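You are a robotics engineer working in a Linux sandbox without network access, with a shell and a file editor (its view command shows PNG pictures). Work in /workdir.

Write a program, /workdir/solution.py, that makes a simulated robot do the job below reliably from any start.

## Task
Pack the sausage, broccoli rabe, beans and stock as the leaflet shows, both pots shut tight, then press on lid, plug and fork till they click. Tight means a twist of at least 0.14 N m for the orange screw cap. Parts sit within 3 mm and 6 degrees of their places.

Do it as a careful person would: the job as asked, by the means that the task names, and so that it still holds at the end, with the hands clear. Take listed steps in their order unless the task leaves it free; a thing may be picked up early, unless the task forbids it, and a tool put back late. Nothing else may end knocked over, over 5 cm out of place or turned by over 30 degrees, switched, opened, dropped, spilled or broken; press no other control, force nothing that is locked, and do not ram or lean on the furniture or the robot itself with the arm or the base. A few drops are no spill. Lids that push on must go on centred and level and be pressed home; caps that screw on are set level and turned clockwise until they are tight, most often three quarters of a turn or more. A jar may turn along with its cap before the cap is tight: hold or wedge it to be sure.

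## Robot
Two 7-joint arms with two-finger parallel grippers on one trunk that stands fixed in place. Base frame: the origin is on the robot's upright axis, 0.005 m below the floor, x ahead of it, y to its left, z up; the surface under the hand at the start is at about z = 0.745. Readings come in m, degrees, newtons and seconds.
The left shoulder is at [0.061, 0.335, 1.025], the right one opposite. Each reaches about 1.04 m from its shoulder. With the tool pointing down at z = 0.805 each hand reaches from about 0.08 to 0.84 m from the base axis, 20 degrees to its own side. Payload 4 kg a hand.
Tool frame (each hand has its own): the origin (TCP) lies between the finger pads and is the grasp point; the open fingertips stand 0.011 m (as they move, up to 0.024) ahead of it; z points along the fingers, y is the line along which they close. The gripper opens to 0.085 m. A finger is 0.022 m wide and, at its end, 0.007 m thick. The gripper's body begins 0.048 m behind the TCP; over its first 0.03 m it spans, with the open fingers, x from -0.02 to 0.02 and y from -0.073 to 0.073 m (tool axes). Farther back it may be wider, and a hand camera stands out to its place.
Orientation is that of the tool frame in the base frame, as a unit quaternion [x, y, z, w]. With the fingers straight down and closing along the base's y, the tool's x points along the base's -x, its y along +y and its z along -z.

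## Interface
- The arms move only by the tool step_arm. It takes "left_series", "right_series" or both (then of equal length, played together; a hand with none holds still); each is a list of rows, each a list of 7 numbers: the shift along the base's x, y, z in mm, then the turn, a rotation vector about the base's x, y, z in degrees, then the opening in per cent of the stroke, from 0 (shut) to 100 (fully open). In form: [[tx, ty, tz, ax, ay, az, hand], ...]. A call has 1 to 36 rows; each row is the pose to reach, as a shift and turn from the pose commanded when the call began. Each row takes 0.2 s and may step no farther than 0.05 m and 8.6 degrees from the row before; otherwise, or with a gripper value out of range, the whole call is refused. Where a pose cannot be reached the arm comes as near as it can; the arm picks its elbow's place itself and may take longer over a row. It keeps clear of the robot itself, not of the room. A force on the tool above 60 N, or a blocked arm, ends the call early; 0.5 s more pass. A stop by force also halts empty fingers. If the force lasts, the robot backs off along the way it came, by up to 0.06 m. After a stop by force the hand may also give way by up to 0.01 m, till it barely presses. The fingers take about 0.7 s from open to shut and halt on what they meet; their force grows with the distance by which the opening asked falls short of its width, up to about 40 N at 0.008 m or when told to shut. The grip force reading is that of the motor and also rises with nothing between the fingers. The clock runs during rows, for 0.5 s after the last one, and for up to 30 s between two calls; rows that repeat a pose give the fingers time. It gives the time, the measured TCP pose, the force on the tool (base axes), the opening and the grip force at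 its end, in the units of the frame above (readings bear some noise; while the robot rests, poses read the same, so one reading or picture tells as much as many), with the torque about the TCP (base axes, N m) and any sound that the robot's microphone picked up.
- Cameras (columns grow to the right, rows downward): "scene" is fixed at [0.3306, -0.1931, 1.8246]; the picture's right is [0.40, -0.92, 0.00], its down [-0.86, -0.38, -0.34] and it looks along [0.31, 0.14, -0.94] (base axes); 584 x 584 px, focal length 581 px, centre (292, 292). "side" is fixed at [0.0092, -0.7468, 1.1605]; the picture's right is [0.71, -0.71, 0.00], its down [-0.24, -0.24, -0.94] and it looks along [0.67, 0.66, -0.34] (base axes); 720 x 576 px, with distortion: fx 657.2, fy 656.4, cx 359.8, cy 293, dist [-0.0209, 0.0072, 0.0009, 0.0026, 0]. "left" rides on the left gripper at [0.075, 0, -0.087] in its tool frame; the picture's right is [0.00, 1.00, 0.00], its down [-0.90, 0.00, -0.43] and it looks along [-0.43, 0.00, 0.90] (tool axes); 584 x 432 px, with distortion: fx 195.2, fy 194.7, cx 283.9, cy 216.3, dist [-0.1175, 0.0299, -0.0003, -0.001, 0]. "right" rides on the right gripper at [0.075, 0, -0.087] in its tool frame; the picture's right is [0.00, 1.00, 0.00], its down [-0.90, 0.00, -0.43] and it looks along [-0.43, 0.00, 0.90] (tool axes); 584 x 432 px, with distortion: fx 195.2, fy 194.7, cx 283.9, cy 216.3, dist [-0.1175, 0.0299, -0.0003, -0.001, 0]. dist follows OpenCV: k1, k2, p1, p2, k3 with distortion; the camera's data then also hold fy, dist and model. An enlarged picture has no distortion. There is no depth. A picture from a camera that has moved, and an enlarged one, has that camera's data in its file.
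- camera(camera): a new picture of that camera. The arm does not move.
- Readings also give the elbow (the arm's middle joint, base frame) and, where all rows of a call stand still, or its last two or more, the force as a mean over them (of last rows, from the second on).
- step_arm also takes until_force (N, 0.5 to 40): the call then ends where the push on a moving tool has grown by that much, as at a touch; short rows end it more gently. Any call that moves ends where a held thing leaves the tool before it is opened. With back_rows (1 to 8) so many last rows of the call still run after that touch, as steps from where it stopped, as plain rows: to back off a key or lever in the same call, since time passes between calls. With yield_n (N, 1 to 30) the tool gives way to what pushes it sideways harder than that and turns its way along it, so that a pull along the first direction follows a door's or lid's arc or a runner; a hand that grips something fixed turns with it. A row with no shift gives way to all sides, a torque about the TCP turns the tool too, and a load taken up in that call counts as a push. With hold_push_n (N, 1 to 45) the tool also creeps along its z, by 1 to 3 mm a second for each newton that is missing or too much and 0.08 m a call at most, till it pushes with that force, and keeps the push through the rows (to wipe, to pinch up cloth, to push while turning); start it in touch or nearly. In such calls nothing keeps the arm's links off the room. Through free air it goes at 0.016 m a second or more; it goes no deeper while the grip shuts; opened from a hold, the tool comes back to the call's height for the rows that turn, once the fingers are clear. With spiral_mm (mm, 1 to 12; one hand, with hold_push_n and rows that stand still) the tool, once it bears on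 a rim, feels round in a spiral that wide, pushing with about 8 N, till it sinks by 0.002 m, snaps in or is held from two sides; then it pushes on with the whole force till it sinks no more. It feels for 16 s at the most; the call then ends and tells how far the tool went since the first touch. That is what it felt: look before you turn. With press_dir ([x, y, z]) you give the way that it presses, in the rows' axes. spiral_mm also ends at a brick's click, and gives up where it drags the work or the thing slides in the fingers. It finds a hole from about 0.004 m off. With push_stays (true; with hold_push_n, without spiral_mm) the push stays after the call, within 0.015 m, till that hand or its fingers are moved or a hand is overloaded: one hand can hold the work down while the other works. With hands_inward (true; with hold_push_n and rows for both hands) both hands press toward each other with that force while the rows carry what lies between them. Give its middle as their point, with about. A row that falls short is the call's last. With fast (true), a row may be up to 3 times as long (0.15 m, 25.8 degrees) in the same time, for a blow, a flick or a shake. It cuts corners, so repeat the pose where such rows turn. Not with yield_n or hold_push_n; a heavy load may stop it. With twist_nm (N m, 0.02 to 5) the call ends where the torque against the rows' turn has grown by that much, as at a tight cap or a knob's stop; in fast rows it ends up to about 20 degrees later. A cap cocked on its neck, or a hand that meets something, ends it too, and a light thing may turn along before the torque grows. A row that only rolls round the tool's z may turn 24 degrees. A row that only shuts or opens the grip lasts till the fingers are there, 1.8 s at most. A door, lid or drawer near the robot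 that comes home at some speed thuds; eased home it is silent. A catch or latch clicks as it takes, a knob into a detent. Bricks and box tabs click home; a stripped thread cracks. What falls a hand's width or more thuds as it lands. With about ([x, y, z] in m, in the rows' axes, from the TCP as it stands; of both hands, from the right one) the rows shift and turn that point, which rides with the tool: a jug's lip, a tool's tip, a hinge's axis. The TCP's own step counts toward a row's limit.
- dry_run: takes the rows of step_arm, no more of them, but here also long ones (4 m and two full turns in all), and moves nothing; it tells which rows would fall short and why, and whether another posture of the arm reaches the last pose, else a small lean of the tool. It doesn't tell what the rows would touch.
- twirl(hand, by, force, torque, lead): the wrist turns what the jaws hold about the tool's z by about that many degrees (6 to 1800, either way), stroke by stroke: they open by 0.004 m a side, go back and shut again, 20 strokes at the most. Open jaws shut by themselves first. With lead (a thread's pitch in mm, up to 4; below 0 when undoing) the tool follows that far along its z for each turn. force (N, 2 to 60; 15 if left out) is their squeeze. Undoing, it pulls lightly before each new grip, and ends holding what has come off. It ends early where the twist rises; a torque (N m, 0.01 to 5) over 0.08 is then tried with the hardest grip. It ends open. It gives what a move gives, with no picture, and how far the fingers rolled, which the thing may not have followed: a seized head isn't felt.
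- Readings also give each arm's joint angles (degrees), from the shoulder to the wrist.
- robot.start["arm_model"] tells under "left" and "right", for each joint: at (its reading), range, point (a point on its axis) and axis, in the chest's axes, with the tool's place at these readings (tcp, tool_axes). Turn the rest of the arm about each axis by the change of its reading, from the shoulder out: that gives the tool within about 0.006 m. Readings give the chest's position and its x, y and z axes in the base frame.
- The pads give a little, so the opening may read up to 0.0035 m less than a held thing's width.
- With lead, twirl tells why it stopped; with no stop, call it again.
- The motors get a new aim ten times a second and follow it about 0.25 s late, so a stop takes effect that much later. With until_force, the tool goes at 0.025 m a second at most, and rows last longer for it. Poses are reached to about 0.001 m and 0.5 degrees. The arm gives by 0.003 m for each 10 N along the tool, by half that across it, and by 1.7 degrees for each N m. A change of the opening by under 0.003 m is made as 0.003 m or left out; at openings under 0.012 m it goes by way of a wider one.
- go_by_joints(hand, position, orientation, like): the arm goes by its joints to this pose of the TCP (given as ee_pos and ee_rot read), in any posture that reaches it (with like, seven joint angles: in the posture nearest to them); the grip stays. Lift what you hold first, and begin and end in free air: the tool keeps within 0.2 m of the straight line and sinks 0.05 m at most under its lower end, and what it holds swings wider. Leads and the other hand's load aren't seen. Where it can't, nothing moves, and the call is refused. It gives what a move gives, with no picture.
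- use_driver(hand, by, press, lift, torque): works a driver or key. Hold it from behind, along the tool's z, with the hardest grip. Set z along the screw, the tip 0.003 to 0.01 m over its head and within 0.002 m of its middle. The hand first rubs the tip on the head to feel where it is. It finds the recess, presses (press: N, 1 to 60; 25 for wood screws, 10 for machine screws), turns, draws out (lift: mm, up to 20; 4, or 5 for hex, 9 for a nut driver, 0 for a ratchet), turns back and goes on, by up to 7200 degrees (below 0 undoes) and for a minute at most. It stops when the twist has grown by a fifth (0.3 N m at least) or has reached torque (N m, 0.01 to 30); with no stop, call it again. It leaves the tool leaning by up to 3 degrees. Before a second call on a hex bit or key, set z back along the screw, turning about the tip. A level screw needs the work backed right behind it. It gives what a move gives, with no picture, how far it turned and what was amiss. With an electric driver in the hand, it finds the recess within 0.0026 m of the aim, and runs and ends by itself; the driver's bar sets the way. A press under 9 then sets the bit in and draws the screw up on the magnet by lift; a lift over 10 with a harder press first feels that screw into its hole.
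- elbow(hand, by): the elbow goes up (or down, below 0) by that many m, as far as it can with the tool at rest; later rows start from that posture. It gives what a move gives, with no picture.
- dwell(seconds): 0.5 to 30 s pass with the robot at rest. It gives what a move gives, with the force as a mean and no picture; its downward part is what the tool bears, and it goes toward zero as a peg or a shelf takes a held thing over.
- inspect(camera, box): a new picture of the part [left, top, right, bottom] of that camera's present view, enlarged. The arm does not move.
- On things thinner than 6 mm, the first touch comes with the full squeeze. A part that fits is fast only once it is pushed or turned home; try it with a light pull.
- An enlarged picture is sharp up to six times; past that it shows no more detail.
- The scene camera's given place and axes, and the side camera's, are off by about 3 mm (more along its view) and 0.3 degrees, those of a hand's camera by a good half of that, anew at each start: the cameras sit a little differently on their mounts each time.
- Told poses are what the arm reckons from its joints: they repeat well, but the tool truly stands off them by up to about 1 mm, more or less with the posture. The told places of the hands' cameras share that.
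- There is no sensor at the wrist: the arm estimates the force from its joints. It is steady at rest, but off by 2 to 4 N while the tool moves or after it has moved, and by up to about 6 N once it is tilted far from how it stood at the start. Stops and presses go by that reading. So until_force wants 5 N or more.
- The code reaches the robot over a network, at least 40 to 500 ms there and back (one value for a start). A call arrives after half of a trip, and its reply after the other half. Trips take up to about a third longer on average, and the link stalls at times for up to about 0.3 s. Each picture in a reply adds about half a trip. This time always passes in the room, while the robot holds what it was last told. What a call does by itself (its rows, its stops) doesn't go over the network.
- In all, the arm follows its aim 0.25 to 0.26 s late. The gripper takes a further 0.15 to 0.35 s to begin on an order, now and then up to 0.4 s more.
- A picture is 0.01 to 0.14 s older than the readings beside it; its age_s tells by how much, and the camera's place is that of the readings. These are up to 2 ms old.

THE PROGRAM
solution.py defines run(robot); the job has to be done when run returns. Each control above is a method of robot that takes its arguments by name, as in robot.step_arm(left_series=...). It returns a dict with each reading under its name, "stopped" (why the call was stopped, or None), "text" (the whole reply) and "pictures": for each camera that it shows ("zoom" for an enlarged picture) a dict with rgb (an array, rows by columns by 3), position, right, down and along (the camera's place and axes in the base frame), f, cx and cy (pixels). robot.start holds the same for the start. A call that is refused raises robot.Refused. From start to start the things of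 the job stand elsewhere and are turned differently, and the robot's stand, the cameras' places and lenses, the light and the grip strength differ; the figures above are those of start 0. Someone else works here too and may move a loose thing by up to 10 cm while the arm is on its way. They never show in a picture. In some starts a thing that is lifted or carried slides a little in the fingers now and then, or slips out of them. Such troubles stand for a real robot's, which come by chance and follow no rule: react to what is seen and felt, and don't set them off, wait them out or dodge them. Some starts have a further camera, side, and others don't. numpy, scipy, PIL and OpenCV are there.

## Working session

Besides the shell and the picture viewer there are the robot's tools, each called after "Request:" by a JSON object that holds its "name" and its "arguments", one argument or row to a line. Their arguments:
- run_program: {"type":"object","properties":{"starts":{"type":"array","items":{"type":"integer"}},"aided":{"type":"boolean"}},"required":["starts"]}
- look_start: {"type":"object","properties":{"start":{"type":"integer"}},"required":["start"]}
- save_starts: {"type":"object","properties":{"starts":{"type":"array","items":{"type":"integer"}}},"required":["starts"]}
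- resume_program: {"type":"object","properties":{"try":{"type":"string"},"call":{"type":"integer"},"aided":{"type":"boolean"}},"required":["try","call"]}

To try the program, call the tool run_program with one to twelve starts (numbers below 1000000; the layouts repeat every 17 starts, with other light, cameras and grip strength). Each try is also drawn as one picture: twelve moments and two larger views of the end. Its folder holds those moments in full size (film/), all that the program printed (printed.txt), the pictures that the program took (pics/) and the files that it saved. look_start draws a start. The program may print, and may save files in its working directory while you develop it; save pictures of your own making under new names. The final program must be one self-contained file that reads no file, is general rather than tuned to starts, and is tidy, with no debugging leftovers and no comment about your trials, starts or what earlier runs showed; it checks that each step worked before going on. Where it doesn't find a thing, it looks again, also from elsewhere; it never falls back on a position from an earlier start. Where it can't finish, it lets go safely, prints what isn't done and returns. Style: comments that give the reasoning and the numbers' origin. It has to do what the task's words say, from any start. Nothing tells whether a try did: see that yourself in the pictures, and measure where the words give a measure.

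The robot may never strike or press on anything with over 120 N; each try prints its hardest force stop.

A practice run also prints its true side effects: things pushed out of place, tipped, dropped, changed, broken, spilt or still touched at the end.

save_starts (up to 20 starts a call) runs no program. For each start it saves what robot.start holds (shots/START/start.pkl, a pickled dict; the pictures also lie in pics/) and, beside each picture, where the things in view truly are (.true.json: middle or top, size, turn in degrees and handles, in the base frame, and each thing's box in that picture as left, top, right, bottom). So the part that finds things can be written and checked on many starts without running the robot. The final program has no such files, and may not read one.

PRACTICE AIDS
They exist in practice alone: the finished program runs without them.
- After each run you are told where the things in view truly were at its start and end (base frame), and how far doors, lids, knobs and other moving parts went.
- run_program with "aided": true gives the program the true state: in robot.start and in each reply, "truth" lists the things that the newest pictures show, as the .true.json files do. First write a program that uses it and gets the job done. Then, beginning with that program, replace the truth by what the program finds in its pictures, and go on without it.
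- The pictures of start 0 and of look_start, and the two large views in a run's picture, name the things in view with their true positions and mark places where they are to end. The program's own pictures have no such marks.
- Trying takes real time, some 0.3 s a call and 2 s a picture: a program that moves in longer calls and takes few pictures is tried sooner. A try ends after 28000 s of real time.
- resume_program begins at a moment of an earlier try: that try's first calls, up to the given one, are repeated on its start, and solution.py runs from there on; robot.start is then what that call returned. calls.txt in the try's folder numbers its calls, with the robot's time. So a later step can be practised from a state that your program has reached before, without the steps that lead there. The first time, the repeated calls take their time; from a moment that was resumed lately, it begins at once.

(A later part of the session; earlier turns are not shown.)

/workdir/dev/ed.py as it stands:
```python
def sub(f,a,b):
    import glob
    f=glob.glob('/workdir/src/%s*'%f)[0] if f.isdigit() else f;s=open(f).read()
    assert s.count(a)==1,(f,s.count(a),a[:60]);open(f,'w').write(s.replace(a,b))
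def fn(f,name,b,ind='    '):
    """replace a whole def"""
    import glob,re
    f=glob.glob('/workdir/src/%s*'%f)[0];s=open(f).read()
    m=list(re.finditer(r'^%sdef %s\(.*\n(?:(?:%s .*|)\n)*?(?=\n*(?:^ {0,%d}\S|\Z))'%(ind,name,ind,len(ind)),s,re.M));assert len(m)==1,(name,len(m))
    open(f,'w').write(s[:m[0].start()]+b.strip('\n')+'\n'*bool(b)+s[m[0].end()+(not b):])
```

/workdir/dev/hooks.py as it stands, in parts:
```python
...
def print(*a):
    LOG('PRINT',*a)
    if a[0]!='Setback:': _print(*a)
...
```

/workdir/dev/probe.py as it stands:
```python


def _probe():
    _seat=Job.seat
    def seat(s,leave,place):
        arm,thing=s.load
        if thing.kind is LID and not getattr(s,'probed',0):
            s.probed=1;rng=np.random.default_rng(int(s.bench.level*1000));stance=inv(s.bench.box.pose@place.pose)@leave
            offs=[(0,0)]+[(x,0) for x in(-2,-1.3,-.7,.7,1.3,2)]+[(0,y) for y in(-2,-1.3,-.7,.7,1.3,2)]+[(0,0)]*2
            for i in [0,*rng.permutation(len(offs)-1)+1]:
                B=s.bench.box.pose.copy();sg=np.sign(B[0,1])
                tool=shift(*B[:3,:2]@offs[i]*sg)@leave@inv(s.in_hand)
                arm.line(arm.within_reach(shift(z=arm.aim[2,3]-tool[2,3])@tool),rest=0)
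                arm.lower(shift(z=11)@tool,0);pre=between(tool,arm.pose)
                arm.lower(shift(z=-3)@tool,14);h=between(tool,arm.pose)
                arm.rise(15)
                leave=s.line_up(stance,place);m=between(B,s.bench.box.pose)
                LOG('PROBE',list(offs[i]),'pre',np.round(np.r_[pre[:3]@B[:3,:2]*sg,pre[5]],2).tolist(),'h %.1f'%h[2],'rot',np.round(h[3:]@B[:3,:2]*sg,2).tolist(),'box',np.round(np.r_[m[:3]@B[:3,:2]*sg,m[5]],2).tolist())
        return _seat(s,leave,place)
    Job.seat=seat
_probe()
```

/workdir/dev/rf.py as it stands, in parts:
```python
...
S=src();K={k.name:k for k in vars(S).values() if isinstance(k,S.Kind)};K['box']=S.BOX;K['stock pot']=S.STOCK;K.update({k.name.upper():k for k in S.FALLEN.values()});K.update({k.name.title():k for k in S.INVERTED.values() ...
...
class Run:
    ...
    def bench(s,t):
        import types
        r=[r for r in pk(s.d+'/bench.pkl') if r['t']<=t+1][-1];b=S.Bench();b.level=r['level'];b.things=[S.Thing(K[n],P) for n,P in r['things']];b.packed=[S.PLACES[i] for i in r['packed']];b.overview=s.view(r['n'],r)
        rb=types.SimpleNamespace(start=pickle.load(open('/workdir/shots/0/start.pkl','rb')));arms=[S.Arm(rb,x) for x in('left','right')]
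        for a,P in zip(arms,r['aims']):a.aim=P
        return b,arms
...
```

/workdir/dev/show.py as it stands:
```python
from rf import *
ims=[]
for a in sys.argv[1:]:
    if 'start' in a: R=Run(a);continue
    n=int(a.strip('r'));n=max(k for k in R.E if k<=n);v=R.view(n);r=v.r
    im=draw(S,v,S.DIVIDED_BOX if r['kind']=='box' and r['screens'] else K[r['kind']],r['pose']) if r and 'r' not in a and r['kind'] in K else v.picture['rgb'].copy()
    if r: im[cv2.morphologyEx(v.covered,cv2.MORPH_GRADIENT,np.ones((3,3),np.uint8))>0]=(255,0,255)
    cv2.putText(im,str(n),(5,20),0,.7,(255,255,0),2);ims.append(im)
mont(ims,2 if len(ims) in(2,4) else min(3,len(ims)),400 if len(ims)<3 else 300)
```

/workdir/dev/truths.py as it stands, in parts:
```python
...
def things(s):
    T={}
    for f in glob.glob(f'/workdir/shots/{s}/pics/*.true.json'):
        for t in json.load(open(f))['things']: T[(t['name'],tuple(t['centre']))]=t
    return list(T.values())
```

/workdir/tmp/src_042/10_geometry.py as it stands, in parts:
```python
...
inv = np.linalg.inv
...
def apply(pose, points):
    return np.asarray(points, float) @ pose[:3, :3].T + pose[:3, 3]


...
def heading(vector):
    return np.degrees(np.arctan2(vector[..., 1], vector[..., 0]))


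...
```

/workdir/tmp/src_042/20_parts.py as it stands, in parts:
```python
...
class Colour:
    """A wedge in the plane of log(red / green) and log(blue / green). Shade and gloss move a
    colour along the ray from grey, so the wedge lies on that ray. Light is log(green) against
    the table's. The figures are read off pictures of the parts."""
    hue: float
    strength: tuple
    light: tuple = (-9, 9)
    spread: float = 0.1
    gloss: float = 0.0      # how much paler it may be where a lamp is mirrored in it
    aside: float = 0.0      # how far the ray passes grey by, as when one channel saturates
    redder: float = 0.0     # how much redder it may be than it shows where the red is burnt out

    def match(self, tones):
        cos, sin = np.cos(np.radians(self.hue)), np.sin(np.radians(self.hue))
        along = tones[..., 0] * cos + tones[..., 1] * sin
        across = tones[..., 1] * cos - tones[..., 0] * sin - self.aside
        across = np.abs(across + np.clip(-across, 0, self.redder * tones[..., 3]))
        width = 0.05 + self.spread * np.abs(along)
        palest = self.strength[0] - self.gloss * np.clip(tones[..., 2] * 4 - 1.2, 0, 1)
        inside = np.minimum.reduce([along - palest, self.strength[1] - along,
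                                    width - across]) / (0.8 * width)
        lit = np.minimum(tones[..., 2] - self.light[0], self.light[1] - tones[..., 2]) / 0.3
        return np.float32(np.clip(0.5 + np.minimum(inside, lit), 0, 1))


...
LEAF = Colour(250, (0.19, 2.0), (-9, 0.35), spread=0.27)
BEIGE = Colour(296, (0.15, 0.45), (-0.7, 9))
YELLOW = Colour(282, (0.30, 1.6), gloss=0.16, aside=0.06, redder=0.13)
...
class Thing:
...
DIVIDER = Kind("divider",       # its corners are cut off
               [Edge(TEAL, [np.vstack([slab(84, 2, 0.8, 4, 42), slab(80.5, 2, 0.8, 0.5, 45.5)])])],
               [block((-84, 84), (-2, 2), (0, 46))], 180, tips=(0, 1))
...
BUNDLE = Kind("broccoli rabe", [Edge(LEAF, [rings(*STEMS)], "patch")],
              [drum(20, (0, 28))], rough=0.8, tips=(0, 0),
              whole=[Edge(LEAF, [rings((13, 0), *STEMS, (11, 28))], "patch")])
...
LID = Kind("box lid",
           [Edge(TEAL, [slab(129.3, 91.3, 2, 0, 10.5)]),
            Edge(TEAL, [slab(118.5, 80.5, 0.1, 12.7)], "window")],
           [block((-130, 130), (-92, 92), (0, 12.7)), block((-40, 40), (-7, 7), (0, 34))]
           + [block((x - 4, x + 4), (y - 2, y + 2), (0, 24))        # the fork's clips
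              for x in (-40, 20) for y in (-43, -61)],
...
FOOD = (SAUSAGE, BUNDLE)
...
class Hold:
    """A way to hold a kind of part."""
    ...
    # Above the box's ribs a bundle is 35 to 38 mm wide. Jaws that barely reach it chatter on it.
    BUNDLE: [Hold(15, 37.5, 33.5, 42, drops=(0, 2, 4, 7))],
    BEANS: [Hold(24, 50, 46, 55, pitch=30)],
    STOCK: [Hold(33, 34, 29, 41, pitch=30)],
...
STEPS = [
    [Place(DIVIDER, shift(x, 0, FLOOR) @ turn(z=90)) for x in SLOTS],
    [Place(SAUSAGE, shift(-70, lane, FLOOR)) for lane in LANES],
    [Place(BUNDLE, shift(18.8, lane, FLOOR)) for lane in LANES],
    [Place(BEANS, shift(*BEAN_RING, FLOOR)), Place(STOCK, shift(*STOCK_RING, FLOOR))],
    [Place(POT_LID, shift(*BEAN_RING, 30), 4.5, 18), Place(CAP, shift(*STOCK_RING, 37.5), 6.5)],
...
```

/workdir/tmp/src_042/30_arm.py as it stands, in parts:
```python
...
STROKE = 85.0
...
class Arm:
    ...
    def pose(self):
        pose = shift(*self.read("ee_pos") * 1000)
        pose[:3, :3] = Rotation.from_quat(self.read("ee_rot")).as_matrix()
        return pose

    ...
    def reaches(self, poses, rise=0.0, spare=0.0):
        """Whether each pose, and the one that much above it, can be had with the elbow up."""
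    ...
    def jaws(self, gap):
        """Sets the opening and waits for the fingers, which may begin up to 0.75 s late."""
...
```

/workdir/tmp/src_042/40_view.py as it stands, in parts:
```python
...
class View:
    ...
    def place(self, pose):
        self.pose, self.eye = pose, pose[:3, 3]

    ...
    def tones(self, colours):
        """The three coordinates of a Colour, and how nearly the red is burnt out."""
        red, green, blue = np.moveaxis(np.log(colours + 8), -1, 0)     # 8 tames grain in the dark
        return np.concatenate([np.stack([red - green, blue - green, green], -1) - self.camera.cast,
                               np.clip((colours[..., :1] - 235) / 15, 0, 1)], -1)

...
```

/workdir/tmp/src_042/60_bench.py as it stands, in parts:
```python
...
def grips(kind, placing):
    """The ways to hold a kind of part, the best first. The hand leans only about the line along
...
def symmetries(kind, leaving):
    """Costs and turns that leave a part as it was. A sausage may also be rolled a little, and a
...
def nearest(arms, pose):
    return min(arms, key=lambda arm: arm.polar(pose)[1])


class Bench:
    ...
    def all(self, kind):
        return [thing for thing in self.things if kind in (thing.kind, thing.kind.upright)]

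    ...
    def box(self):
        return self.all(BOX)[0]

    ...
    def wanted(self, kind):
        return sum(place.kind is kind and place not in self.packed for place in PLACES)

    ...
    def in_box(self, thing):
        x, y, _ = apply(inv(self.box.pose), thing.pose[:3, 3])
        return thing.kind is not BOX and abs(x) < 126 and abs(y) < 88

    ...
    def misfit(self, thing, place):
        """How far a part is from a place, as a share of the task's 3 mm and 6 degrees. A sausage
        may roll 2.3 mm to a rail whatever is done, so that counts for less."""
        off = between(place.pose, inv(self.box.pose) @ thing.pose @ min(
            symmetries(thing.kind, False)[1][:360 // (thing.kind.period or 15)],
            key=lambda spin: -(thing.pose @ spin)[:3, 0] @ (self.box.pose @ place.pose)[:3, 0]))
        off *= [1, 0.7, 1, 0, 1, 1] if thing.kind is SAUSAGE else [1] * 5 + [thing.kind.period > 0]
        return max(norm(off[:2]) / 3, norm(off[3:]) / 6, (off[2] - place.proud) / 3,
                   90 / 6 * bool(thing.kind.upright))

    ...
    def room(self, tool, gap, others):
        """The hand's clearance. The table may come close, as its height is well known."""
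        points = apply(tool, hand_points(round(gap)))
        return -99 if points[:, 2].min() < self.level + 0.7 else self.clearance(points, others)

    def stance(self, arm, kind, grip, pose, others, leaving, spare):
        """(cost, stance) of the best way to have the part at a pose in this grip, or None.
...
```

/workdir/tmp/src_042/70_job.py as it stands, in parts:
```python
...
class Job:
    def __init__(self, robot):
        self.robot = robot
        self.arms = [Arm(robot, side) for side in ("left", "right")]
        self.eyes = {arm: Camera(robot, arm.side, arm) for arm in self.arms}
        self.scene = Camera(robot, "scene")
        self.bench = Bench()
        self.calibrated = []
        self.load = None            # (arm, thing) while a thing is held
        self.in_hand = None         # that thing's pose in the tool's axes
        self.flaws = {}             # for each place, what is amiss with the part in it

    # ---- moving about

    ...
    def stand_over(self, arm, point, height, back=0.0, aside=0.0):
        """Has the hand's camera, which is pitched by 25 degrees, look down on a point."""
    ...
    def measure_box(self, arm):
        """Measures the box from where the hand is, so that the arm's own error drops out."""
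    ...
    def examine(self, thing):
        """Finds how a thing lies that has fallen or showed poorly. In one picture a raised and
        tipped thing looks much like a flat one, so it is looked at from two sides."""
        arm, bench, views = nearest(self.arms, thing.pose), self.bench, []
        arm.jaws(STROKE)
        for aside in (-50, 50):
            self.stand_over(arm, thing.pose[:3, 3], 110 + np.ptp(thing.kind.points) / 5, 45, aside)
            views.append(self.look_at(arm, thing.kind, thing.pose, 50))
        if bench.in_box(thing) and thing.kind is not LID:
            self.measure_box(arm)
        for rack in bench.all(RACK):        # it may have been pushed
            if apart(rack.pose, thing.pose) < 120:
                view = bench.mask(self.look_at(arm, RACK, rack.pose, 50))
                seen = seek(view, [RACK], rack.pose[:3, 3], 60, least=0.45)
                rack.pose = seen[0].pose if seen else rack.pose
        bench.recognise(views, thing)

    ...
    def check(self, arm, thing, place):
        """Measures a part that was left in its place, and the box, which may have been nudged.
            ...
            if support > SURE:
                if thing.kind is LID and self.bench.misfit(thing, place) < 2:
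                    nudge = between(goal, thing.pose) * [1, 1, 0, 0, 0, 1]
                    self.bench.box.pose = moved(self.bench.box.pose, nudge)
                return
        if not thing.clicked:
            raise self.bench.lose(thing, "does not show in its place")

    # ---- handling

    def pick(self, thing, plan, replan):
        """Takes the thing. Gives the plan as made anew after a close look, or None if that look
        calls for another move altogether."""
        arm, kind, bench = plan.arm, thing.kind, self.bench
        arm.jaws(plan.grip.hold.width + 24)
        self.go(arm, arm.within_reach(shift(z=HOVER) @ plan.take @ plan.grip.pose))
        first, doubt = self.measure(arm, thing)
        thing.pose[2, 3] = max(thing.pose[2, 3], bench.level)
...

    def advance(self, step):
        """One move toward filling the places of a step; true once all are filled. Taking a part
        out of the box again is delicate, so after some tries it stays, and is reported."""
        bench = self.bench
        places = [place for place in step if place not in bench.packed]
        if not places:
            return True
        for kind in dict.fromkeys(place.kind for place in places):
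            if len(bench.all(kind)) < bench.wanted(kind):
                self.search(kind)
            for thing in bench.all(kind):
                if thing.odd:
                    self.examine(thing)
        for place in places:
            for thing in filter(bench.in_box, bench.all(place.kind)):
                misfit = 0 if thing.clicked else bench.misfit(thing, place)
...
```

```bash
cd /workdir/dev; cat > _t.py <<'E'
from rf import *
R=Run('048_start5070')
b,arms=R.bench(560)
th=b.all(S.BUNDLE)[0];print(S.apply(S.inv(b.box.pose),th.pose[:3,3]),b.box.pose[:3,3],S.heading(b.box.pose[:3,0]),[ (t.kind.name,t.pose[:3,3]) for t in b.things])
others=b.others(th)
pl=[p for p in S.STEPS[2] if p not in b.packed][0];goal=b.box.pose@pl.pose;print(pl.pose[:3,3])
for g in S.grips(S.BUNDLE,False):
    for a in arms[:1]:
        costs,turns=S.symmetries(S.BUNDLE,False)
        tools=th.pose@turns@g.pose
        ok=a.reaches(tools,S.HOVER,6)
        print(round(g.cost,1),ok.sum(),[round(b.room(t,44,others),1) for t in tools[ok]], b.stance(a,S.BUNDLE,g,goal,others,True,3) is not None)
E
OMP_NUM_THREADS=1 python _t.py; OMP_NUM_THREADS=1 python show.py 048_start5070 282r 286r
```

```text
[-35.8 -56.8  29.3] [710.2 332.2 736.5] 103.37364710684952 [('box', array([710.2, 332.2, 736.5])), ('leaflet', array([881.4, 336.3, 736.2])), ('box lid', array([622.4, 593.8, 736.3])), ('rack', array([522.9, 312.7, 736.5])), ('board', array([770.8,  30.7, 736.3])), ('green lid', array([ 648.1, -106.1,  736.6])), ('orange cap', array([538. , 176. , 736.4])), ('plug', array([397.5, 575.8, 736.4])), ('stock pot', array([ 572.5, -132.3,  736.4])), ('bean pot', array([619.8, 173.9, 736.4])), ('fork', array([443.8, 507.1, 736.4])), ('wooden ring', array([460.9, 430.4, 736.4])), ('broccoli rabe', array([773.7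, 310.5, 765.8]))]
[ 18.8 -54.    4. ]
0.0 0 [] True
2.0 11 [np.float64(-1.8), np.float64(-1.2), np.float64(-1.9), np.float64(-1.4), np.float64(-1.4), np.float64(-1.2), np.float64(-1.4), np.float64(-3.1), np.float64(-1.3), np.float64(-1.2), np.float64(-2.0)] True
2.0 8 [np.float64(-1.4), np.float64(-3.1), np.float64(-1.3), np.float64(-1.2), np.float64(-1.9), np.float64(-1.4), np.float64(-1.4), np.float64(-1.2)] True
4.0 11 [np.float64(-1.7), np.float64(-1.2), np.float64(-1.7), np.float64(-1.9), np.float64(-1.7), np.float64(-1.4), np.float64(-1.4), np.float64(-1.6), np.float64(-1.7), np.float64(-1.2), np.float64(-1.4)] True
4.0 8 [np.float64(-1.4), np.float64(-1.6), np.float64(-1.7), np.float64(-1.2), np.float64(-1.7), np.float64(-1.9), np.float64(-1.7), np.float64(-1.4)] True
6.0 11 [np.float64(-1.3), np.float64(-1.1), np.float64(-1.8), np.float64(-2.0), np.float64(-0.7), np.float64(-1.0), np.float64(-1.4), np.float64(-1.2), np.float64(-1.0), np.float64(-1.4), np.float64(-1.8)] True
6.0 8 [np.float64(-1.4), np.float64(-1.2), np.float64(-1.0), np.float64(-1.4), np.float64(-1.8), np.float64(-2.0), np.float64(-0.7), np.float64(-1.0)] True
9.0 11 [np.float64(-1.1), np.float64(-1.1), np.float64(-1.7), np.float64(-2.0), np.float64(-0.6), np.float64(-0.8), np.float64(-1.2), np.float64(-1.3), np.float64(-1.9), np.float64(-1.6), np.float64(-1.7)] True
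9.0 8 [np.float64(-1.2), np.float64(-1.3), np.float64(-1.9), np.float64(-1.6), np.float64(-1.7), np.float64(-1.3), np.float64(-0.6), np.float64(-0.8)] True
12.0 11 [np.float64(-1.5), np.float64(-1.1), np.float64(-1.8), np.float64(-1.7), np.float64(-1.3), np.float64(-0.8), np.float64(-1.2), np.float64(-1.1), np.float64(-2.1), np.float64(-1.8), np.float64(-1.4)] False
```

View /tmp/s.png

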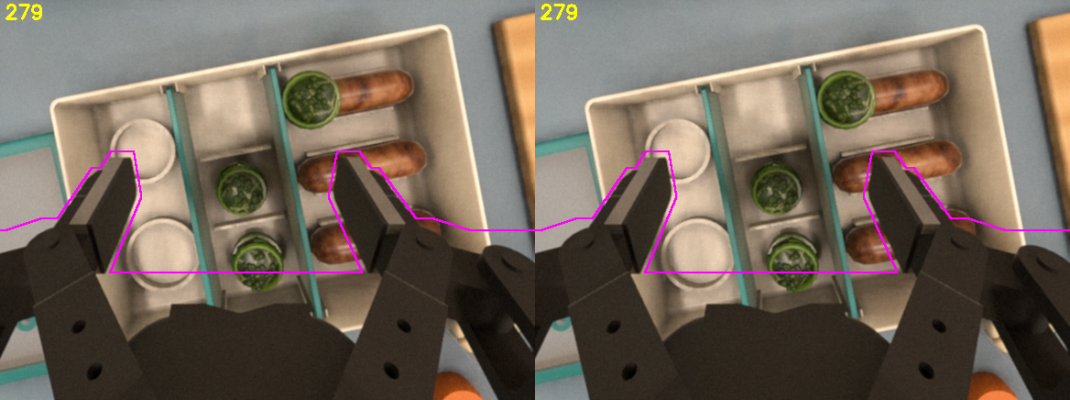

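```bash
cd /workdir/dev; cat > _e.py <<'E'
from ed import *
sub('20','''    redder: float = 0.0     # how much redder it may be than it shows where the red is burnt out
''','''    redder: float = 0.0     # how much redder it may be than it shows where the red is burnt out,
    paler: float = 0.0      # and how much paler it may show there
''')
sub('20','''        palest = self.strength[0] - self.gloss * np.clip(tones[..., 2] * 4 - 1.2, 0, 1)
''','''        palest = (self.strength[0] - self.gloss * np.clip(tones[..., 2] * 4 - 1.2, 0, 1)
                  - self.paler * tones[..., 3])
''')
sub('20','BEIGE = Colour(296, (0.15, 0.45), (-0.7, 9))','BEIGE = Colour(296, (0.15, 0.45), (-0.7, 9), redder=0.13, paler=0.19)')
sub('20','''    BUNDLE: [Hold(15, 37.5, 33.5, 42, drops=(0, 2, 4, 7))],
''','''    # In a corner only its top stem may be within reach.
    BUNDLE: [Hold(15, 37.5, 33.5, 42, drops=(0, 2, 4, 7)),
             Hold(21.5, 35, 31, 40, drops=(0, 2, 4), cost=30)],
''')
sub('60','''        may roll 2.3 mm to a rail whatever is done, so that counts for less."""
''','''        may roll 2.3 mm to a rail whatever is done, so that counts for less. A divider's slots
        hold it true, and an end that has missed its slot is over 8 mm off."""
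        if thing.kind is DIVIDER:
            ends = apply(inv(self.box.pose @ place.pose) @ thing.pose, [(-84, 0, 23), (84, 0, 23)])
            return max(*np.abs(ends[:, 1]) / 6, *(ends[:, 2] - 23 - place.proud) / 3)
''')
E
python _e.py; cat data.py | head -40; cat rec.py
```

```text
import pickle,glob,cv2,numpy as np,os,types
def load(d):
    f=open(d+'/spy.pkl','rb');L=[]
    while True:
        try:L.append(pickle.load(f))
        except EOFError:return L
def pics(d,pat=''):
    files=sorted((f for f in glob.glob(d+'/pics/*.png') if not os.path.basename(f).startswith('000_')),key=lambda f:int(os.path.basename(f).split('_')[0]))
    for fn,e in zip(files,[e for e in load(d) if e['pics']]):
        if pat in str(e['tag']):
            p=list(e['pics'].values())[0];p['rgb']=cv2.imread(fn)[...,::-1].copy();e['pic']=p;e['file']=fn;e['cam']=e['args']['camera'];yield e
def src(*skip):
    import sys
    m=types.ModuleType('sol');sys.modules['sol']=m
    for f in sorted(glob.glob('/workdir/src/*.py')):
        if not any(s in f for s in skip): exec(compile(open(f).read(),f,'exec'),m.__dict__)
    return m
def tool(S,e,side=None):
    r=e['reading'];side=side or e['cam'];T=S.shift(*np.array(r[side+'_ee_pos'])*1000);T[:3,:3]=S.Rotation.from_quat(r[side+'_ee_rot']).as_matrix();return T,r[side+'_finger_gap']*1000
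def view(S,e,cam=None):
    cam=cam or types.SimpleNamespace(offset=np.zeros(3),table_colour=None)
    if e['cam']=='scene': return S.View(cam,e['pic'],S.shift(*cam.offset)@S.camera_pose(e['pic']),[])
    T,g=tool(S,e);return S.View(cam,e['pic'],S.shift(*T[:3,:3]@cam.offset)@S.camera_pose(e['pic']),[S.apply(T,p) for p in S.hand_pieces(g)])
NAMES={'supper box':'BOX','divider':'DIVIDER','browned sausage':'SAUSAGE','broccoli rabe bundle':'BUNDLE','white bean pot':'BEANS','chicken stock pot':'STOCK','green pot lid':'POT_LID','orange screw cap':'CAP','box lid':'LID','vent plug':'PLUG','travel fork':'FORK'}
def tpose(S,t):
    return S.shift(*np.array(t['centre'])*1000-[0,0,t['size'][2]*500])@S.turn(z=t['yaw']+90*(t['name']=='divider'))
def newcam(S):
    c=S.Camera.__new__(S.Camera);c.error=np.eye(4);c.cast=np.array([0.07,-0.06,4.75]);c.arm=None;return c
def view(S,e,cam=None):
    cam=cam or newcam(S)
    if e['cam']=='scene': return S.View(cam,e['pic'],cam.error@S.camera_pose(e['pic']),[])
    T,g=tool(S,e);return S.View(cam,e['pic'],T@cam.error@S.inv(T)@S.camera_pose(e['pic']),[S.apply(T,p) for p in S.hand_pieces(g)])
def draw(S,v,kind,pose,im=None,k=1,span=1.5):
    im=cv2.resize(np.ascontiguousarray(v.picture['rgb']),None,fx=k,fy=k,interpolation=cv2.INTER_CUBIC) if im is None else im
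    for ed in kind.edges:
        p,o,off,m=S.trace(v,ed,pose,span,span<3)
        for a,b,mm in zip(v.pixels(p),v.pixels(p+o*off[:,None]),m):
            if mm>=0: cv2.circle(im,tuple(np.int32(((b+.5)*k-.5)*16)),14,(255,0,0) if mm<.35 else (255,0,255),-1,cv2.LINE_AA,4)
            cv2.circle(im,tuple(np.int32(((a+.5)*k-.5)*16)),10,(0,255,0) if mm>=0 else (0,0,255),-1,cv2.LINE_AA,4)
    return im
"""rec.py names [run filter]: Bench.recognise on the recorded pairs"""
from rf import *
import time
X=pickle.load(open('/workdir/tmp/ex.pkl','rb'))
def nm(k): return k.name.title() if k in S.INVERTED.values() else k.name.upper() if k.upright else k.name
def setup(o):
    b=S.Bench();b.level=o['level'];k=K[o['name']];b.packed=[S.PLACES[i] for i in o['packed']]
    b.things=[S.Thing(K[n],P) for n,P in o['things'] if not(n.lower()==o['name'] and S.apart(P,o['guess'])<35)]
    for t in o['all'] or []:
        if t['name']=='supper box' and S.apart(tpose(S,t),b.box.pose)>3: b.box.pose=tpose(S,t)
    if o['run'][:3]>='031':
        b.packed=[p for p in b.packed if p.kind not in(S.SAUSAGE,S.BUNDLE) or any(NAMES.get(t['name']) and getattr(S,NAMES[t['name']]) is p.kind and S.apart(tpose(S,t),b.box.pose@p.pose)<9 for t in o['all'])]
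    th=S.Thing(k,o['guess']);b.things.append(th);vs=[]
    for w in o['views']:
        c=newcam(S);c.cast=w['cast'];v=S.View(c,dict(w['pic'],rgb=cv2.imread(w['fn'])[...,::-1].copy()),w['pose'],[S.apply(w['tool'],x) for x in S.hand_pieces(85)]);v.screens=b.screens(k);vs.append(v)
    return b,th,vs
def part(th): return (th.kind.upright,th.pose@th.kind.rest) if th.kind.upright else (th.kind,th.pose)
def one(i):
    o=X[i];b,th,vs=setup(o);t0=time.time();T=o['T']
    try: b.recognise(vs,th)
    except S.Setback: return i,bool(T),'lost (%s)'%(T and T['tilt']),None,time.time()-t0
    k,P=part(th);e=S.norm(err(T,P)) if T else 99;t=S.tilt(P);tt=T['tilt'] if T else -1;d=abs(t-tt)
    if k in(S.DIVIDER,S.FORK): d=min(d,abs(180-t-tt))
    if k is S.SAUSAGE: d=0
    if k is S.BUNDLE: d=max(d-18,0)
    return i,e>(4.5 if k is S.BUNDLE else 3.5) or d>6,'%s z%.0f e%.0f t%.0f/%d'%(nm(th.kind)[:3],th.pose[2,3]-b.level,e,t,tt),(nm(th.kind),th.pose),time.time()-t0
def pic(i,r):
    b,th,vs=setup(X[i]);o=[]
    for v in vs:
        im=draw(S,v,K[r[0]],r[1]) if r else v.picture['rgb'].copy();T=X[i]['T'];C=np.array(T['centre'])*1000 if T else th.pose[:3,3]
        h=(np.ptp(th.kind.points)*.6+15)*v.picture['f']/S.norm(v.eye-C);im=cv2.resize(cv2.getRectSubPix(im,(int(2*h),)*2,tuple(map(float,v.pixels(C[None])[0]))),(200,200),interpolation=cv2.INTER_AREA);cv2.putText(im,str(i),(2,14),0,.5,(255,255,0),1);o.append(im)
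    return o
if __name__=='__main__':
    import multiprocessing as mp
    a=sys.argv[1].split(',');I=[i for i,o in enumerate(X) if any(o['name'].startswith(n) or n==str(i) for n in a) and o['run'].startswith(tuple(sys.argv[2:]) or '')]
    R=mp.Pool(2).map(one,I,1);ims=[]
    for i,bad,s,r,t in R:
        if bad or str(i) in a: print(i,X[i]['run'],s,end=' | ');ims+=pic(i,r)
    print('\nbad',sum(r[1] for r in R),'of',len(R),'cpu %.1f'%np.mean([r[4] for r in R]))
    if ims: mont(ims[:32],8,160)
```

```bash
cd /workdir/dev; cat reg.py; cat mkex.py | head -30
```

```text
"""reg.py OLD_SRC_DIR pattern: refit all recorded fits with an older source and the present one"""
from rf import *
import multiprocessing as mp,collections
def old(d):
    m=types.ModuleType('old');sys.modules['old']=m
    for f in sorted(glob.glob(d+'/*.py')): exec(compile(open(f).read(),f,'exec'),m.__dict__)
    return m
O=old(sys.argv[1])
def kinds(S):
    K={k.name:k for k in vars(S).values() if isinstance(k,S.Kind)};K['box']=S.BOX;K['stock pot']=S.STOCK;return K
KO=kinds(O)
def job(d):
    R=Run(d);out=[];seen=set()
    for r in R.F:
        if r['n'] not in R.E or r['kind'] not in KO or r['kind'] in('pads','rack','vent') or (r['n'],r['kind']) in seen or r['tag'] in('examine',):continue
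        seen.add((r['n'],r['kind']))
        v=R.view(r['n'],r);row=[]
        t=truth(v,K[r['kind']],r['pose'])
        if not t:continue
        for M,KK in((O,KO),(S,K)):
            k=KK[r['kind']]
            if r['kind']=='box' and r['screens']:k=M.DIVIDED_BOX
            p,s=M.fit([v],k,r['guess'],r['doubt'],r['span'])
            row.append([*(err(t,p)@p[:3,:3]),s])
        if np.abs(row[0][:3]).max()<20: out.append((r['kind']+('D' if r['kind']=='box' and r['screens'] else ''),r['tag'],R.name,r['n'],row))
    return out
with mp.Pool(4) as p: A=sum(p.map(job,sorted(glob.glob('/workdir/runs/'+sys.argv[2]))),[])
pickle.dump(A,open('/tmp/reg.pkl','wb'))
G=collections.defaultdict(list)
for a in A:G[a[:2]].append(a[4])
np.set_printoptions(precision=2)
for k,g in sorted(G.items()):
    g=np.array(g)
    print('%-14s%-13s%4d'%(*k,len(g)),'rms',np.sqrt((g[:,0,:2]**2).mean(0)),np.sqrt((g[:,1,:2]**2).mean(0)),'sup p5',np.percentile(g[:,:,3],5,axis=0),'min',g[:,:,3].min(0),'maxdiff %.1f'%np.abs(g[:,0,:2]-g[:,1,:2]).max())
"""collects all examine calls into /workdir/tmp/ex.pkl"""
from rf import *
out=[];seen=set()
for d in sorted(glob.glob('/workdir/runs/0*')):
    if not os.path.exists(d+'/bench.pkl') or int(os.path.basename(d)[:3])<26: continue
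    R=Run(d);B=pk(d+'/bench.pkl')
    for n in sorted({r['n'] for r in R.F if r['tag']=='examine'}):
        rs=[r for r in R.F if r['n']==n];r=rs[0];name=r['kind'].lower()
        if n not in R.E: continue
        v=R.view(n,r);m=max(k for k in R.E if k<n);t=v.e['reading']['time_s']
        fn,e=R.E[m];p=list(e['pics'].values())[0];u=R.view(m,dict(r,vpose=S.camera_pose(p)@S.inv(S.camera_pose(v.picture))@v.pose))
        T=truth(v,K[name],r['guess'])
        if T and S.norm(err(T,r['guess'])[:2])>65: T=None
        key=(R.name,name,T and (T['tilt']//4,tuple(np.int32(np.array(T['centre'])*125))) or tuple(np.int32(r['guess'][:2,3]/30)))
        if key in seen: continue
        seen.add(key);b=([b for b in B if t-1<=b['t']<t+40] or [b for b in B if b['t']<t][::-1] or B)[0];vs=[]
        for w,k in((u,m),(v,n)):
            fn,e=R.E[k];side=e['args']['camera'];rd=e['reading'];P=S.shift(*np.array(rd[side+'_ee_pos'])*1000);P[:3,:3]=S.Rotation.from_quat(rd[side+'_ee_rot']).as_matrix()
            vs.append(dict(fn=fn,pic={a:x for a,x in w.picture.items() if a!='rgb'},tool=P,cast=r['cast']))
        E=S.inv(vs[1]['tool'])@v.pose@S.inv(S.camera_pose(v.picture))@vs[1]['tool']
        for w in vs: w['pose']=w['tool']@E@S.inv(w['tool'])@S.camera_pose(w['pic'])
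        out.append(dict(run=R.name.replace('_start','/'),t=t,name=name,guess=r['guess'],T=T,all=v.e['truth'],views=vs,level=b['level'],things=b['things'],packed=b['packed']))
pickle.dump(out,open('/workdir/tmp/ex.pkl','wb'))
import collections;print(collections.Counter((o['name'],bool(o['T'])) for o in out))
```

```bash
cd /workdir/dev; export OMP_NUM_THREADS=1; sed -i "s/^X=pickle.load(open('\/workdir\/tmp\/ex.pkl','rb'))/X=[o for o in pickle.load(open('\/workdir\/tmp\/ex.pkl','rb')) if o['all']]/" rec.py; python rec.py bean; cat cand.py
```

```text
35 026/13 lost (88) | 297 031/5 bea z22 e2 t16/146 | 298 031/5 bea z28 e5 t39/142 | 299 031/5 bea z22 e3 t20/143 | 492 036/15 bea z35 e3 t7/115 | 493 036/15 lost (118) | 495 036/15 bea z36 e2 t20/117 | 518 036/5 lost (4) | 
bad 8 of 35 cpu 5.6
"""rank and template score of the true things among candidates(), on shots and run overviews: cand.py [kinds]"""
from rf import *
cv2.setNumThreads(1)
import json,inspect,multiprocessing as mp
code=open('/workdir/src/50_fit.py').read();code=code[code.index('def candidates'):code.index('def sightings')]
S.SC=[];exec(code.replace('        poses.append(','        SC.append(best[peak]);poses.append('),S.__dict__)
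def scenes():
    out=[d for d in sorted(glob.glob('/workdir/shots/5*'))];seen=set()
    for d in sorted(glob.glob('/workdir/runs/0[234]*'))[::-1]:
        n=d.split('start')[1]
        if n not in seen and os.path.exists(d+'/bench.pkl') and os.path.getsize(d+'/bench.pkl') and 'calibrate' in open(d+'/log.txt').read(3000): seen.add(n);out.append(d)
    return out
def get(d):
    fn='/workdir/tmp/sc/'+os.path.basename(d)+'.pkl'
    if os.path.exists(fn): return pickle.load(open(fn,'rb'))
    arms=[]
    if 'shots' in d:
        s=pickle.load(open(d+'/start.pkl','rb'));p=s['pictures']['scene'];T=json.load(open(d+'/pics/000_scene.true.json'))['things']
        for side in('left','right'):
            a=S.Arm(types.SimpleNamespace(start=s),side);J=[a.shoulder,a.read('elbow')*1000,a.wrist(a.pose)+a.shoulder,a.pose[:3,3]]
            ball=S.rings((45,-45),(65,0),(45,45),count=12)
            arms+=[np.vstack([ball+x,ball+y]) for x,y in zip(J,J[1:])]+[S.apply(a.pose,S.hand_points(85)*1.15)]
    else:
        L=load(d);files=sorted((f for f in glob.glob(d+'/pics/*.png') if not os.path.basename(f).startswith('000_')),key=lambda f:int(os.path.basename(f).split('_')[0]))
        f,e=next((f,e) for f,e in zip(files,[e for e in L if e['pics']]) if 'scene' in e['pics'])
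        p=dict(e['pics']['scene']);p['rgb']=cv2.imread(f)[...,::-1].copy();T=e['truth']
        if not T:
            n=int(d.split('start')[1]);lv=pk(d+'/bench.pkl')[0]['level']
            T=max((json.load(open('/workdir/shots/%d/pics/000_scene.true.json'%m))['things'] for m in range(5000,5120) if m%17==n%17),key=len);dz=lv/1000-min(t['foot_top_z'][0] for t in T)
            for t in T:t['centre'][2]+=dz;t['foot_top_z'][0]+=dz
    r=(p,[t for t in T if t['name'] in NAMES],arms);os.makedirs('/workdir/tmp/sc',exist_ok=True);pickle.dump(r,open(fn,'wb'));return r
def setup(d):
    p,T,arms=get(d);c=newcam(S);v=S.View(c,p,S.camera_pose(p),arms);c.balance(v);level=min(t['foot_top_z'][0] for t in T)*1000;v.keep_to_table(level)
    things=[(getattr(S,NAMES[t['name']]),tpose(S,t),t) for t in T]
    vis=[v.shows(v.pixels(S.apply(P,k.shell))).mean()>.95 and (t['tilt']<30 or k is S.SAUSAGE) for k,P,t in things]
    return v,level,things,vis
ORDER=[S.BOX,S.LID,S.DIVIDER,S.POT_LID,S.CAP,S.PLUG,S.BUNDLE,S.SAUSAGE,S.STOCK,S.BEANS,S.FORK]
def job(d):
    v,level,things,vis=setup(d);out=[];mid=np.array([600,0,level])
    for k in ORDER:
        mine=[(P,ok) for (kk,P,t),ok in zip(things,vis) if kk is k]
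        if mine and all(ok for P,ok in mine) and (not sys.argv[1:] or k.name in sys.argv[1:]):
            ks=[k];Ps=[P for P,ok in mine]
            if k is S.DIVIDER: ks=[S.FULL_RACK];Ps=[sum(Ps)/len(Ps)]
            if k is S.STOCK: ks+=[S.BLEACHED_STOCK] if hasattr(S,'BLEACHED_STOCK') else []
            if hasattr(S,'BLEACHED') and k in S.BLEACHED: ks+=[S.BLEACHED[k]]
            res=[]
            for kk in ks:
                S.SC.clear();C=S.candidates(v,kk,mid,750,len(Ps)+11)
                idx=[next((i for i,Q in enumerate(C) if S.apart(P,Q)<22),99) for P in Ps];i=max(idx)
                res.append((i-len(Ps)+1,-S.SC[i] if i<99 else 0,max([s for j,s in enumerate(S.SC) if j not in idx]+[0])))
            r=min(res);out.append((k.name,os.path.basename(d),r[0],-r[1],r[2],v.camera.cast[2]))
        for P,ok in mine:
            v.cover(k,P if k is not S.LID else S.fit([v],k,P,(20,20,.5,.01,.01,20),16)[0])
        if k is S.BOX and mine and not os.environ.get("FAST"):
            B=mine[0][0];be=B[:3,1]*np.sign(B[0,1])
            for t in S.seek(v,[S.LEAFLET],B[:3,3]+170*be,200,angles=list(S.heading(be)+np.arange(-48,49,6))):v.cover(t.kind,t.pose)
    return out
if __name__=='__main__':
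    with mp.Pool(2) as p:A=sum(p.map(job,scenes(),1),[])
    pickle.dump(A,open('/tmp/cand.pkl','wb'))
    for k in ORDER:
        a=[x for x in A if x[0]==k.name]
        if a: print(k.name,len(a),'score p0/5/50',np.percentile([x[3] for x in a],[0,5,50]).round(2).tolist(),'rank>0:',sum(x[2]>0 for x in a),' '.join('%s:r%d,%.2f,L%.1f'%(x[1].replace('_start','/'),x[2],x[3],x[5]) for x in sorted(a,key=lambda x:(-x[2],x[3]))[:8] if x[2]>0 or x[3]<.35))
```

```bash
cd /workdir/dev; export OMP_NUM_THREADS=1; FAST=1 timeout 560 python cand.py "bean pot"
```

```text
bean pot 199 score p0/5/50 [0.55, 0.62, 0.7] rank>0: 0 
```

View /tmp/s.png

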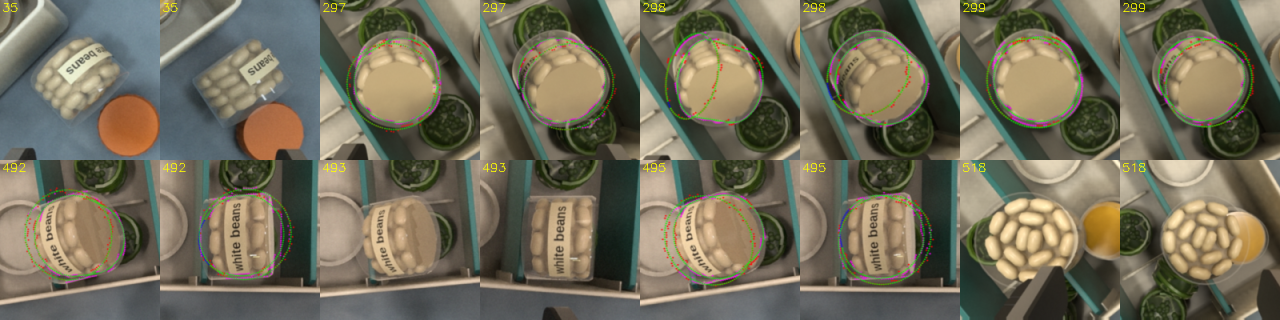

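```bash
cd /workdir/runs; grep -h -o "JUDGE.*" /dev/null; for d in 03[245]* 040* 048*; do j=$(grep -o "JUDGE.*" $d/log.txt | cut -c9-150); [ -n "$j" ] && echo "${d#*start}:$j"; done | sed 's/, / /g; s/ y-\?0 / /g' | cut -c1-150; cat ../dev/hooks.py | tail -32
```

```text
300: sausa[-1.7 1.1 -0.5] t0 brocc[-1.5 1.8 -0.0] t0 sausa[-0.8 1.8 -0.5] y1 t0 brocc[-2.1 1.1 -0.0] t0 brocc[-1.2 1.9 -0.0] y0
301: sausa[1.9 0.9 -0.5] t0 brocc[2.0 1.0 -0.0] t0
304: box l[-4.0 -0.6 4.0] t2 plu for
305: sausa[-2.0 0.1 0.5] t0 sausa[0.7 2.6 0.5] t0
307: brocc[2.8 -0.4 -0.0] t0 sausa[-0.5 2.2 0.5] t19
308: sausa[0.4 2.1 0.5] t0
309: brocc[-1.8 1.3 -0.0] t0
310: sausa[-2.0 -0.5 -0.5] y-1 t90
313: sausa[4.7 -0.1 0.5] y2 t0 brocc[3.8 5.9 -0.0] t0 sausa[3.9 -2.4 0.5] t31 brocc[8.0 3.5 -0.0] t0 sausa[5.9 -1.7 0.5] t45
316: sausa[0.3 -1.5 1.5] t7
318: sausa[0.2 2.0 -0.5] t0
322: sausa[1.3 1.8 0.5] t0
313: brocc[2.2 1.1 -0.0] t0 brocc[0.6 2.3 -0.0] t0 stock[1.8 1.0 -0.0] t0 orang[1.8 1.0 0.0] t0
320: sausa[-1.0 1.8 0.5] y1 t0
323: brocc[0.3 2.4 -0.0] t0
324: sausa[1.5 2.2 -0.5] t0 plu for
326: sausa[-0.1 2.2 0.5] t0 brocc[-0.9 2.3 -0.0] t0
331: sausa[-1.8 1.4 -0.5] t0
332: sausa[-1.0 2.1 0.5] t0
333: div div sau bro sau bro sau bro bea sto gre ora box plu for
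335: sausa[1.3 1.9 0.5] t0
341: sausa[-0.6 2.1 1.5] t13
342: sausa[-1.7 1.3 0.5] t7 brocc[1.5 1.5 -0.0] t0
5037: bea gre ora box plu for
5070: bro sausa[-2.6 -0.7 0.5] t90 bea sto gre ora box plu for
5088: div divid[-0.6 -0.5 2.0] t3 sau bro sau bro sau bro bea sto gre ora box plu for
    return [(t['name'][:5],np.round(apply(turn(z=-B[0]['yaw']),(np.array(t['centre'])-B[0]['centre'])*1000)+[0,0,28]).tolist(),t['yaw']) for t in T if 'stock' in t['name'] or 'orange' in t['name']] if B else []
for _n in 'drag peek fill hand_over survey calibrate line_up let_go set_down press_home recover slide_box sweep measure measure_load measure_box'.split(): _wrap(Job,_n,(lambda *a:[]) if not _n.startswith('measure') else None)
_wrap(Job,'survey',None,lambda s,r:[(t.kind.name,_terr(t.kind,t.pose)[4:]) for t in s.bench.things])
_wrap(Job,'pick',lambda s,t,p,m:['=====',_nm(t.kind),p.arm.side,'cost',p.cost,p.arm.polar(p.take@p.grip.pose),p.arm.polar(p.leave@p.grip.pose)],lambda s,p,t,*a:['gap',p.arm.gap,'F',p.arm.read('gripper_force'),'cost',p.cost,p.arm.polar(p.arm.aim),'drop',p.leave[2,3]-p.goal[2,3]] if p else ['REPLAN'])
_wrap(Job,'examine',lambda s,t:[_nm(t.kind),t.pose[:3,3]],lambda s,r,t:[_nm(t.kind),'z',t.pose[2,3]-s.bench.level,_terr(t.kind,t.pose)])
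_wrap(Job,'check',None,lambda s,r,arm,t,p:[s.bench.misfit(t,p),between(p.pose,inv(s.bench.box.pose)@t.pose)])
_wrap(Job,'seat',lambda s,l,p:_rel() if p.kind is CAP else [])
_wrap(Job,'touch',None,lambda s,r,arm,*a:[r]+([(s.eyes[arm].look(),_rel())[1]] if _Spy.me.tag=='tighten' and _Spy.truth else []))
_wrap(Job,'tighten',lambda *a:_rel(),lambda s,r,arm,cap:(s.eyes[arm].look(),_rel())[1])
_wrap(Arm,'lower',None,lambda s,r,g,sl:[r,between(g,s.pose),'F',s.force,'gap',s.gap])
_wrap(Arm,'push',lambda s,f:[f,s.pose[2,3]],lambda s,r,f:[s.pose[2,3],s.force])
_wrap(Arm,'press',lambda s,f:[f,s.pose[2,3]])
_print=print
def print(*a):
    LOG('PRINT',*a)
    if a[0]!='Setback:': _print(*a)
_bn=open('bench.pkl','wb')
def _dump(b,arms,places):
    _pk.dump(dict(t=_Spy.t,level=b.level,things=[(_nm(t.kind),t.pose) for t in b.things],packed=[PLACES.index(p) for p in b.packed],aims=[a.aim for a in arms],n=b.overview.n,vpose=b.overview.pose,cast=b.overview.camera.cast,covered=np.packbits(b.overview.covered),screens=[]),_bn);_bn.flush();return ['cpu',_time.process_time()]
_wrap(Bench,'choose',_dump)
_jr=Job.run
def _judged(s):
    _jr(s);T=s.robot.camera(camera='scene').get('truth')
    if not T: return
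    B=[t for t in T if t['name']=='supper box'][0];by=B['yaw'];by+=np.clip(wrap(heading(s.bench.box.pose[:3,0])-by),-.5,.5);o=[]
    for t in T:
        k=_NAMES[t['name']]
        if k is BOX: continue
        r=apply(turn(z=-by),(np.array(t['centre'])-B['centre'])*1000)+[0,0,28-t['size'][2]*500];e=min([r-p.pose[:3,3] for p in PLACES if p.kind is k],key=norm);y=wrap(t['yaw']-B['yaw'],k.period or 1e-3)
        if norm(e)>2 or abs(y)>2 or t['tilt']>2 and k is not SAUSAGE: o.append('%s%s y%d t%d'%(k.name[:5],np.round(e,1).tolist(),y,t['tilt']) if norm(e)<30 else k.name[:3])
    LOG('PRINT JUDGE',len(T),*o)
Job.run=_judged
```

```bash
cd /workdir/dev; cat > _e.py <<'E'
from ed import *
sub('70','''        self.flaws = {}             # for each place, what is amiss with the part in it
''','''        self.flaws = {}             # for each place, what is amiss with the part in it
        self.jostled = False        # whether something has lain astray among the packed food
''')
sub('70','''        if bench.in_box(thing) and thing.kind is not LID:
            self.measure_box(arm)
''','''        if bench.in_box(thing) and thing.kind is not LID:
            self.measure_box(arm)
            self.jostled |= not thing.corrections
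''')
sub('70','''    # ---- handling
''','''    def review(self):
        """Measures the packed food anew, as what fell among it may have knocked it aside. It then
        counts as not packed, and is ticked off again unless it is clearly off its place."""
        bench, self.jostled = self.bench, False
        arm = nearest(self.arms, bench.box.pose)
        for place in [place for place in bench.packed if place.kind in FOOD]:
            thing = Thing(place.kind, bench.box.pose @ place.pose, corrections=2)
            arm.jaws(STROKE)
            self.stand_over(arm, thing.pose[:3, 3], 100)
            bench.packed.remove(place)
            bench.things.append(thing)
            self.check(arm, thing, place)

    # ---- handling
''')
sub('70','''    def advance(self, step):
        """One move toward filling the places of a step; true once all are filled. Taking a part
        out of the box again is delicate, so after some tries it stays, and is reported."""
        bench = self.bench
        places = [place for place in step if place not in bench.packed]
        if not places:
            return True
''','''    def advance(self, last):
        """One move toward filling the places of all steps up to the last; true once they are
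        filled. Taking a part out of the box again is delicate, so after some tries it stays, and
        is reported."""
        bench = self.bench
        for step in STEPS[:STEPS.index(last) + 1]:
            if places := [place for place in step if place not in bench.packed]:
                break
        else:
            if done := not (self.jostled and bench.wanted(LID)):
                return done
            return self.review()
''')
sub('70','''            if done := not (self.jostled and bench.wanted(LID)):
                return done
            return self.review()
''','''            if not (self.jostled and bench.wanted(LID)):
                return True
            self.review()
            return False
''')
E
python _e.py; cat drops.py; cat ../build.sh
```

```text
# ---- development: drop things on purpose, go on after a failed step
def _drops(P):
    rng=[];done=set();_tr=Job.travel;_pe=Job.persist
    def travel(s,arm,goal):
        if not rng: rng.append(np.random.default_rng(int(s.robot.start['left_ee_pos'][0]*1e5)+_SEED))
        if s.load and s.load[0] is arm and apart(arm.aim,goal)>60:
            k=s.load[1].kind;key=(k.name,len(s.bench.packed))
            if key not in done and not k.upright:
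                done.add(key)
                if rng[0].random()<P.get(k.name,0):
                    def follow(poses,**g):
                        del arm.follow
                        n=int(rng[0].integers(4,max(min(21,len(poses)-3),5)))
                        rows=[[*map(float,between(arm.aim,p)),float((arm.opening if i<n-1 else min(arm.hold.free+4,85))/STROKE*100)] for i,p in enumerate(poses[:n+2])]
                        arm.reading=s.robot.step_arm(**{arm.side+'_series':rows});arm.aim=poses[n+1];arm.follow([arm.aim]*3);arm.reading=dict(arm.reading,stopped='DROP %d'%n);return False
                    arm.follow=follow
        return _tr(s,arm,goal)
    def persist(s,action,tries):
        if s.bench.overview and _ONLY:
            i=next((i for i,st in enumerate(STEPS) if any(p not in s.bench.packed for p in st)),None)
            if i is not None and i>max(_ONLY): raise Defeat('stop')
            if i is not None and i not in _ONLY: s.bench.packed+=STEPS[i];return
        try: _pe(s,action,min(tries,12))
        except Defeat:
            if not s.bench.overview: raise
            step=next(st for st in STEPS if any(p not in s.bench.packed for p in st));LOG('PRINT SKIP');s.recover()
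            if step[0].kind in (BEANS,LID): raise
            s.bench.packed+=[p for p in step if p not in s.bench.packed]
    _lu=Job.line_up
    def line_up(s,stance,place):
        P=_lu(s,stance,place)
        if place.kind is BUNDLE and place not in done:
            done.add(place)
            if rng[0].random()<_OFF:
                LOG('PRINT OFF');P=shift(*apply(turn(z=heading(s.bench.box.pose[:3,1])+rng[0].choice([0,180])+rng[0].uniform(-30,30)),[4,0,0]))@P
        return P
    Job.line_up=line_up;Job.travel=travel;Job.persist=persist
_SEED=5;_ONLY=(0,2,3,4);_OFF=0
_drops({'divider':0,'sausage':.4,'broccoli rabe':.4,'bean pot':.45,'stock pot':.45,'green lid':.8,'orange cap':.8,'box lid':.7,'plug':.7,'fork':.7})
#!/bin/bash
cd /workdir
python - "$1" <<'P'
import glob,sys
s='\n\n\n'.join(open(f).read().strip('\n') for f in sorted(glob.glob('src/*.py')))+'\n'
if sys.argv[1]!='clean': s+='\n'+open('dev/spy.py').read()+open('dev/hooks.py').read()
if sys.argv[1]=='drop': s+=open('dev/drops.py').read()
if sys.argv[1]=='probe': s+=open('dev/probe.py').read()
open('solution.py','w').write(s);compile(s,'s','exec');print(s.count('\n'),'lines')
P
python -m pyflakes solution.py 2>/dev/null | head
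```

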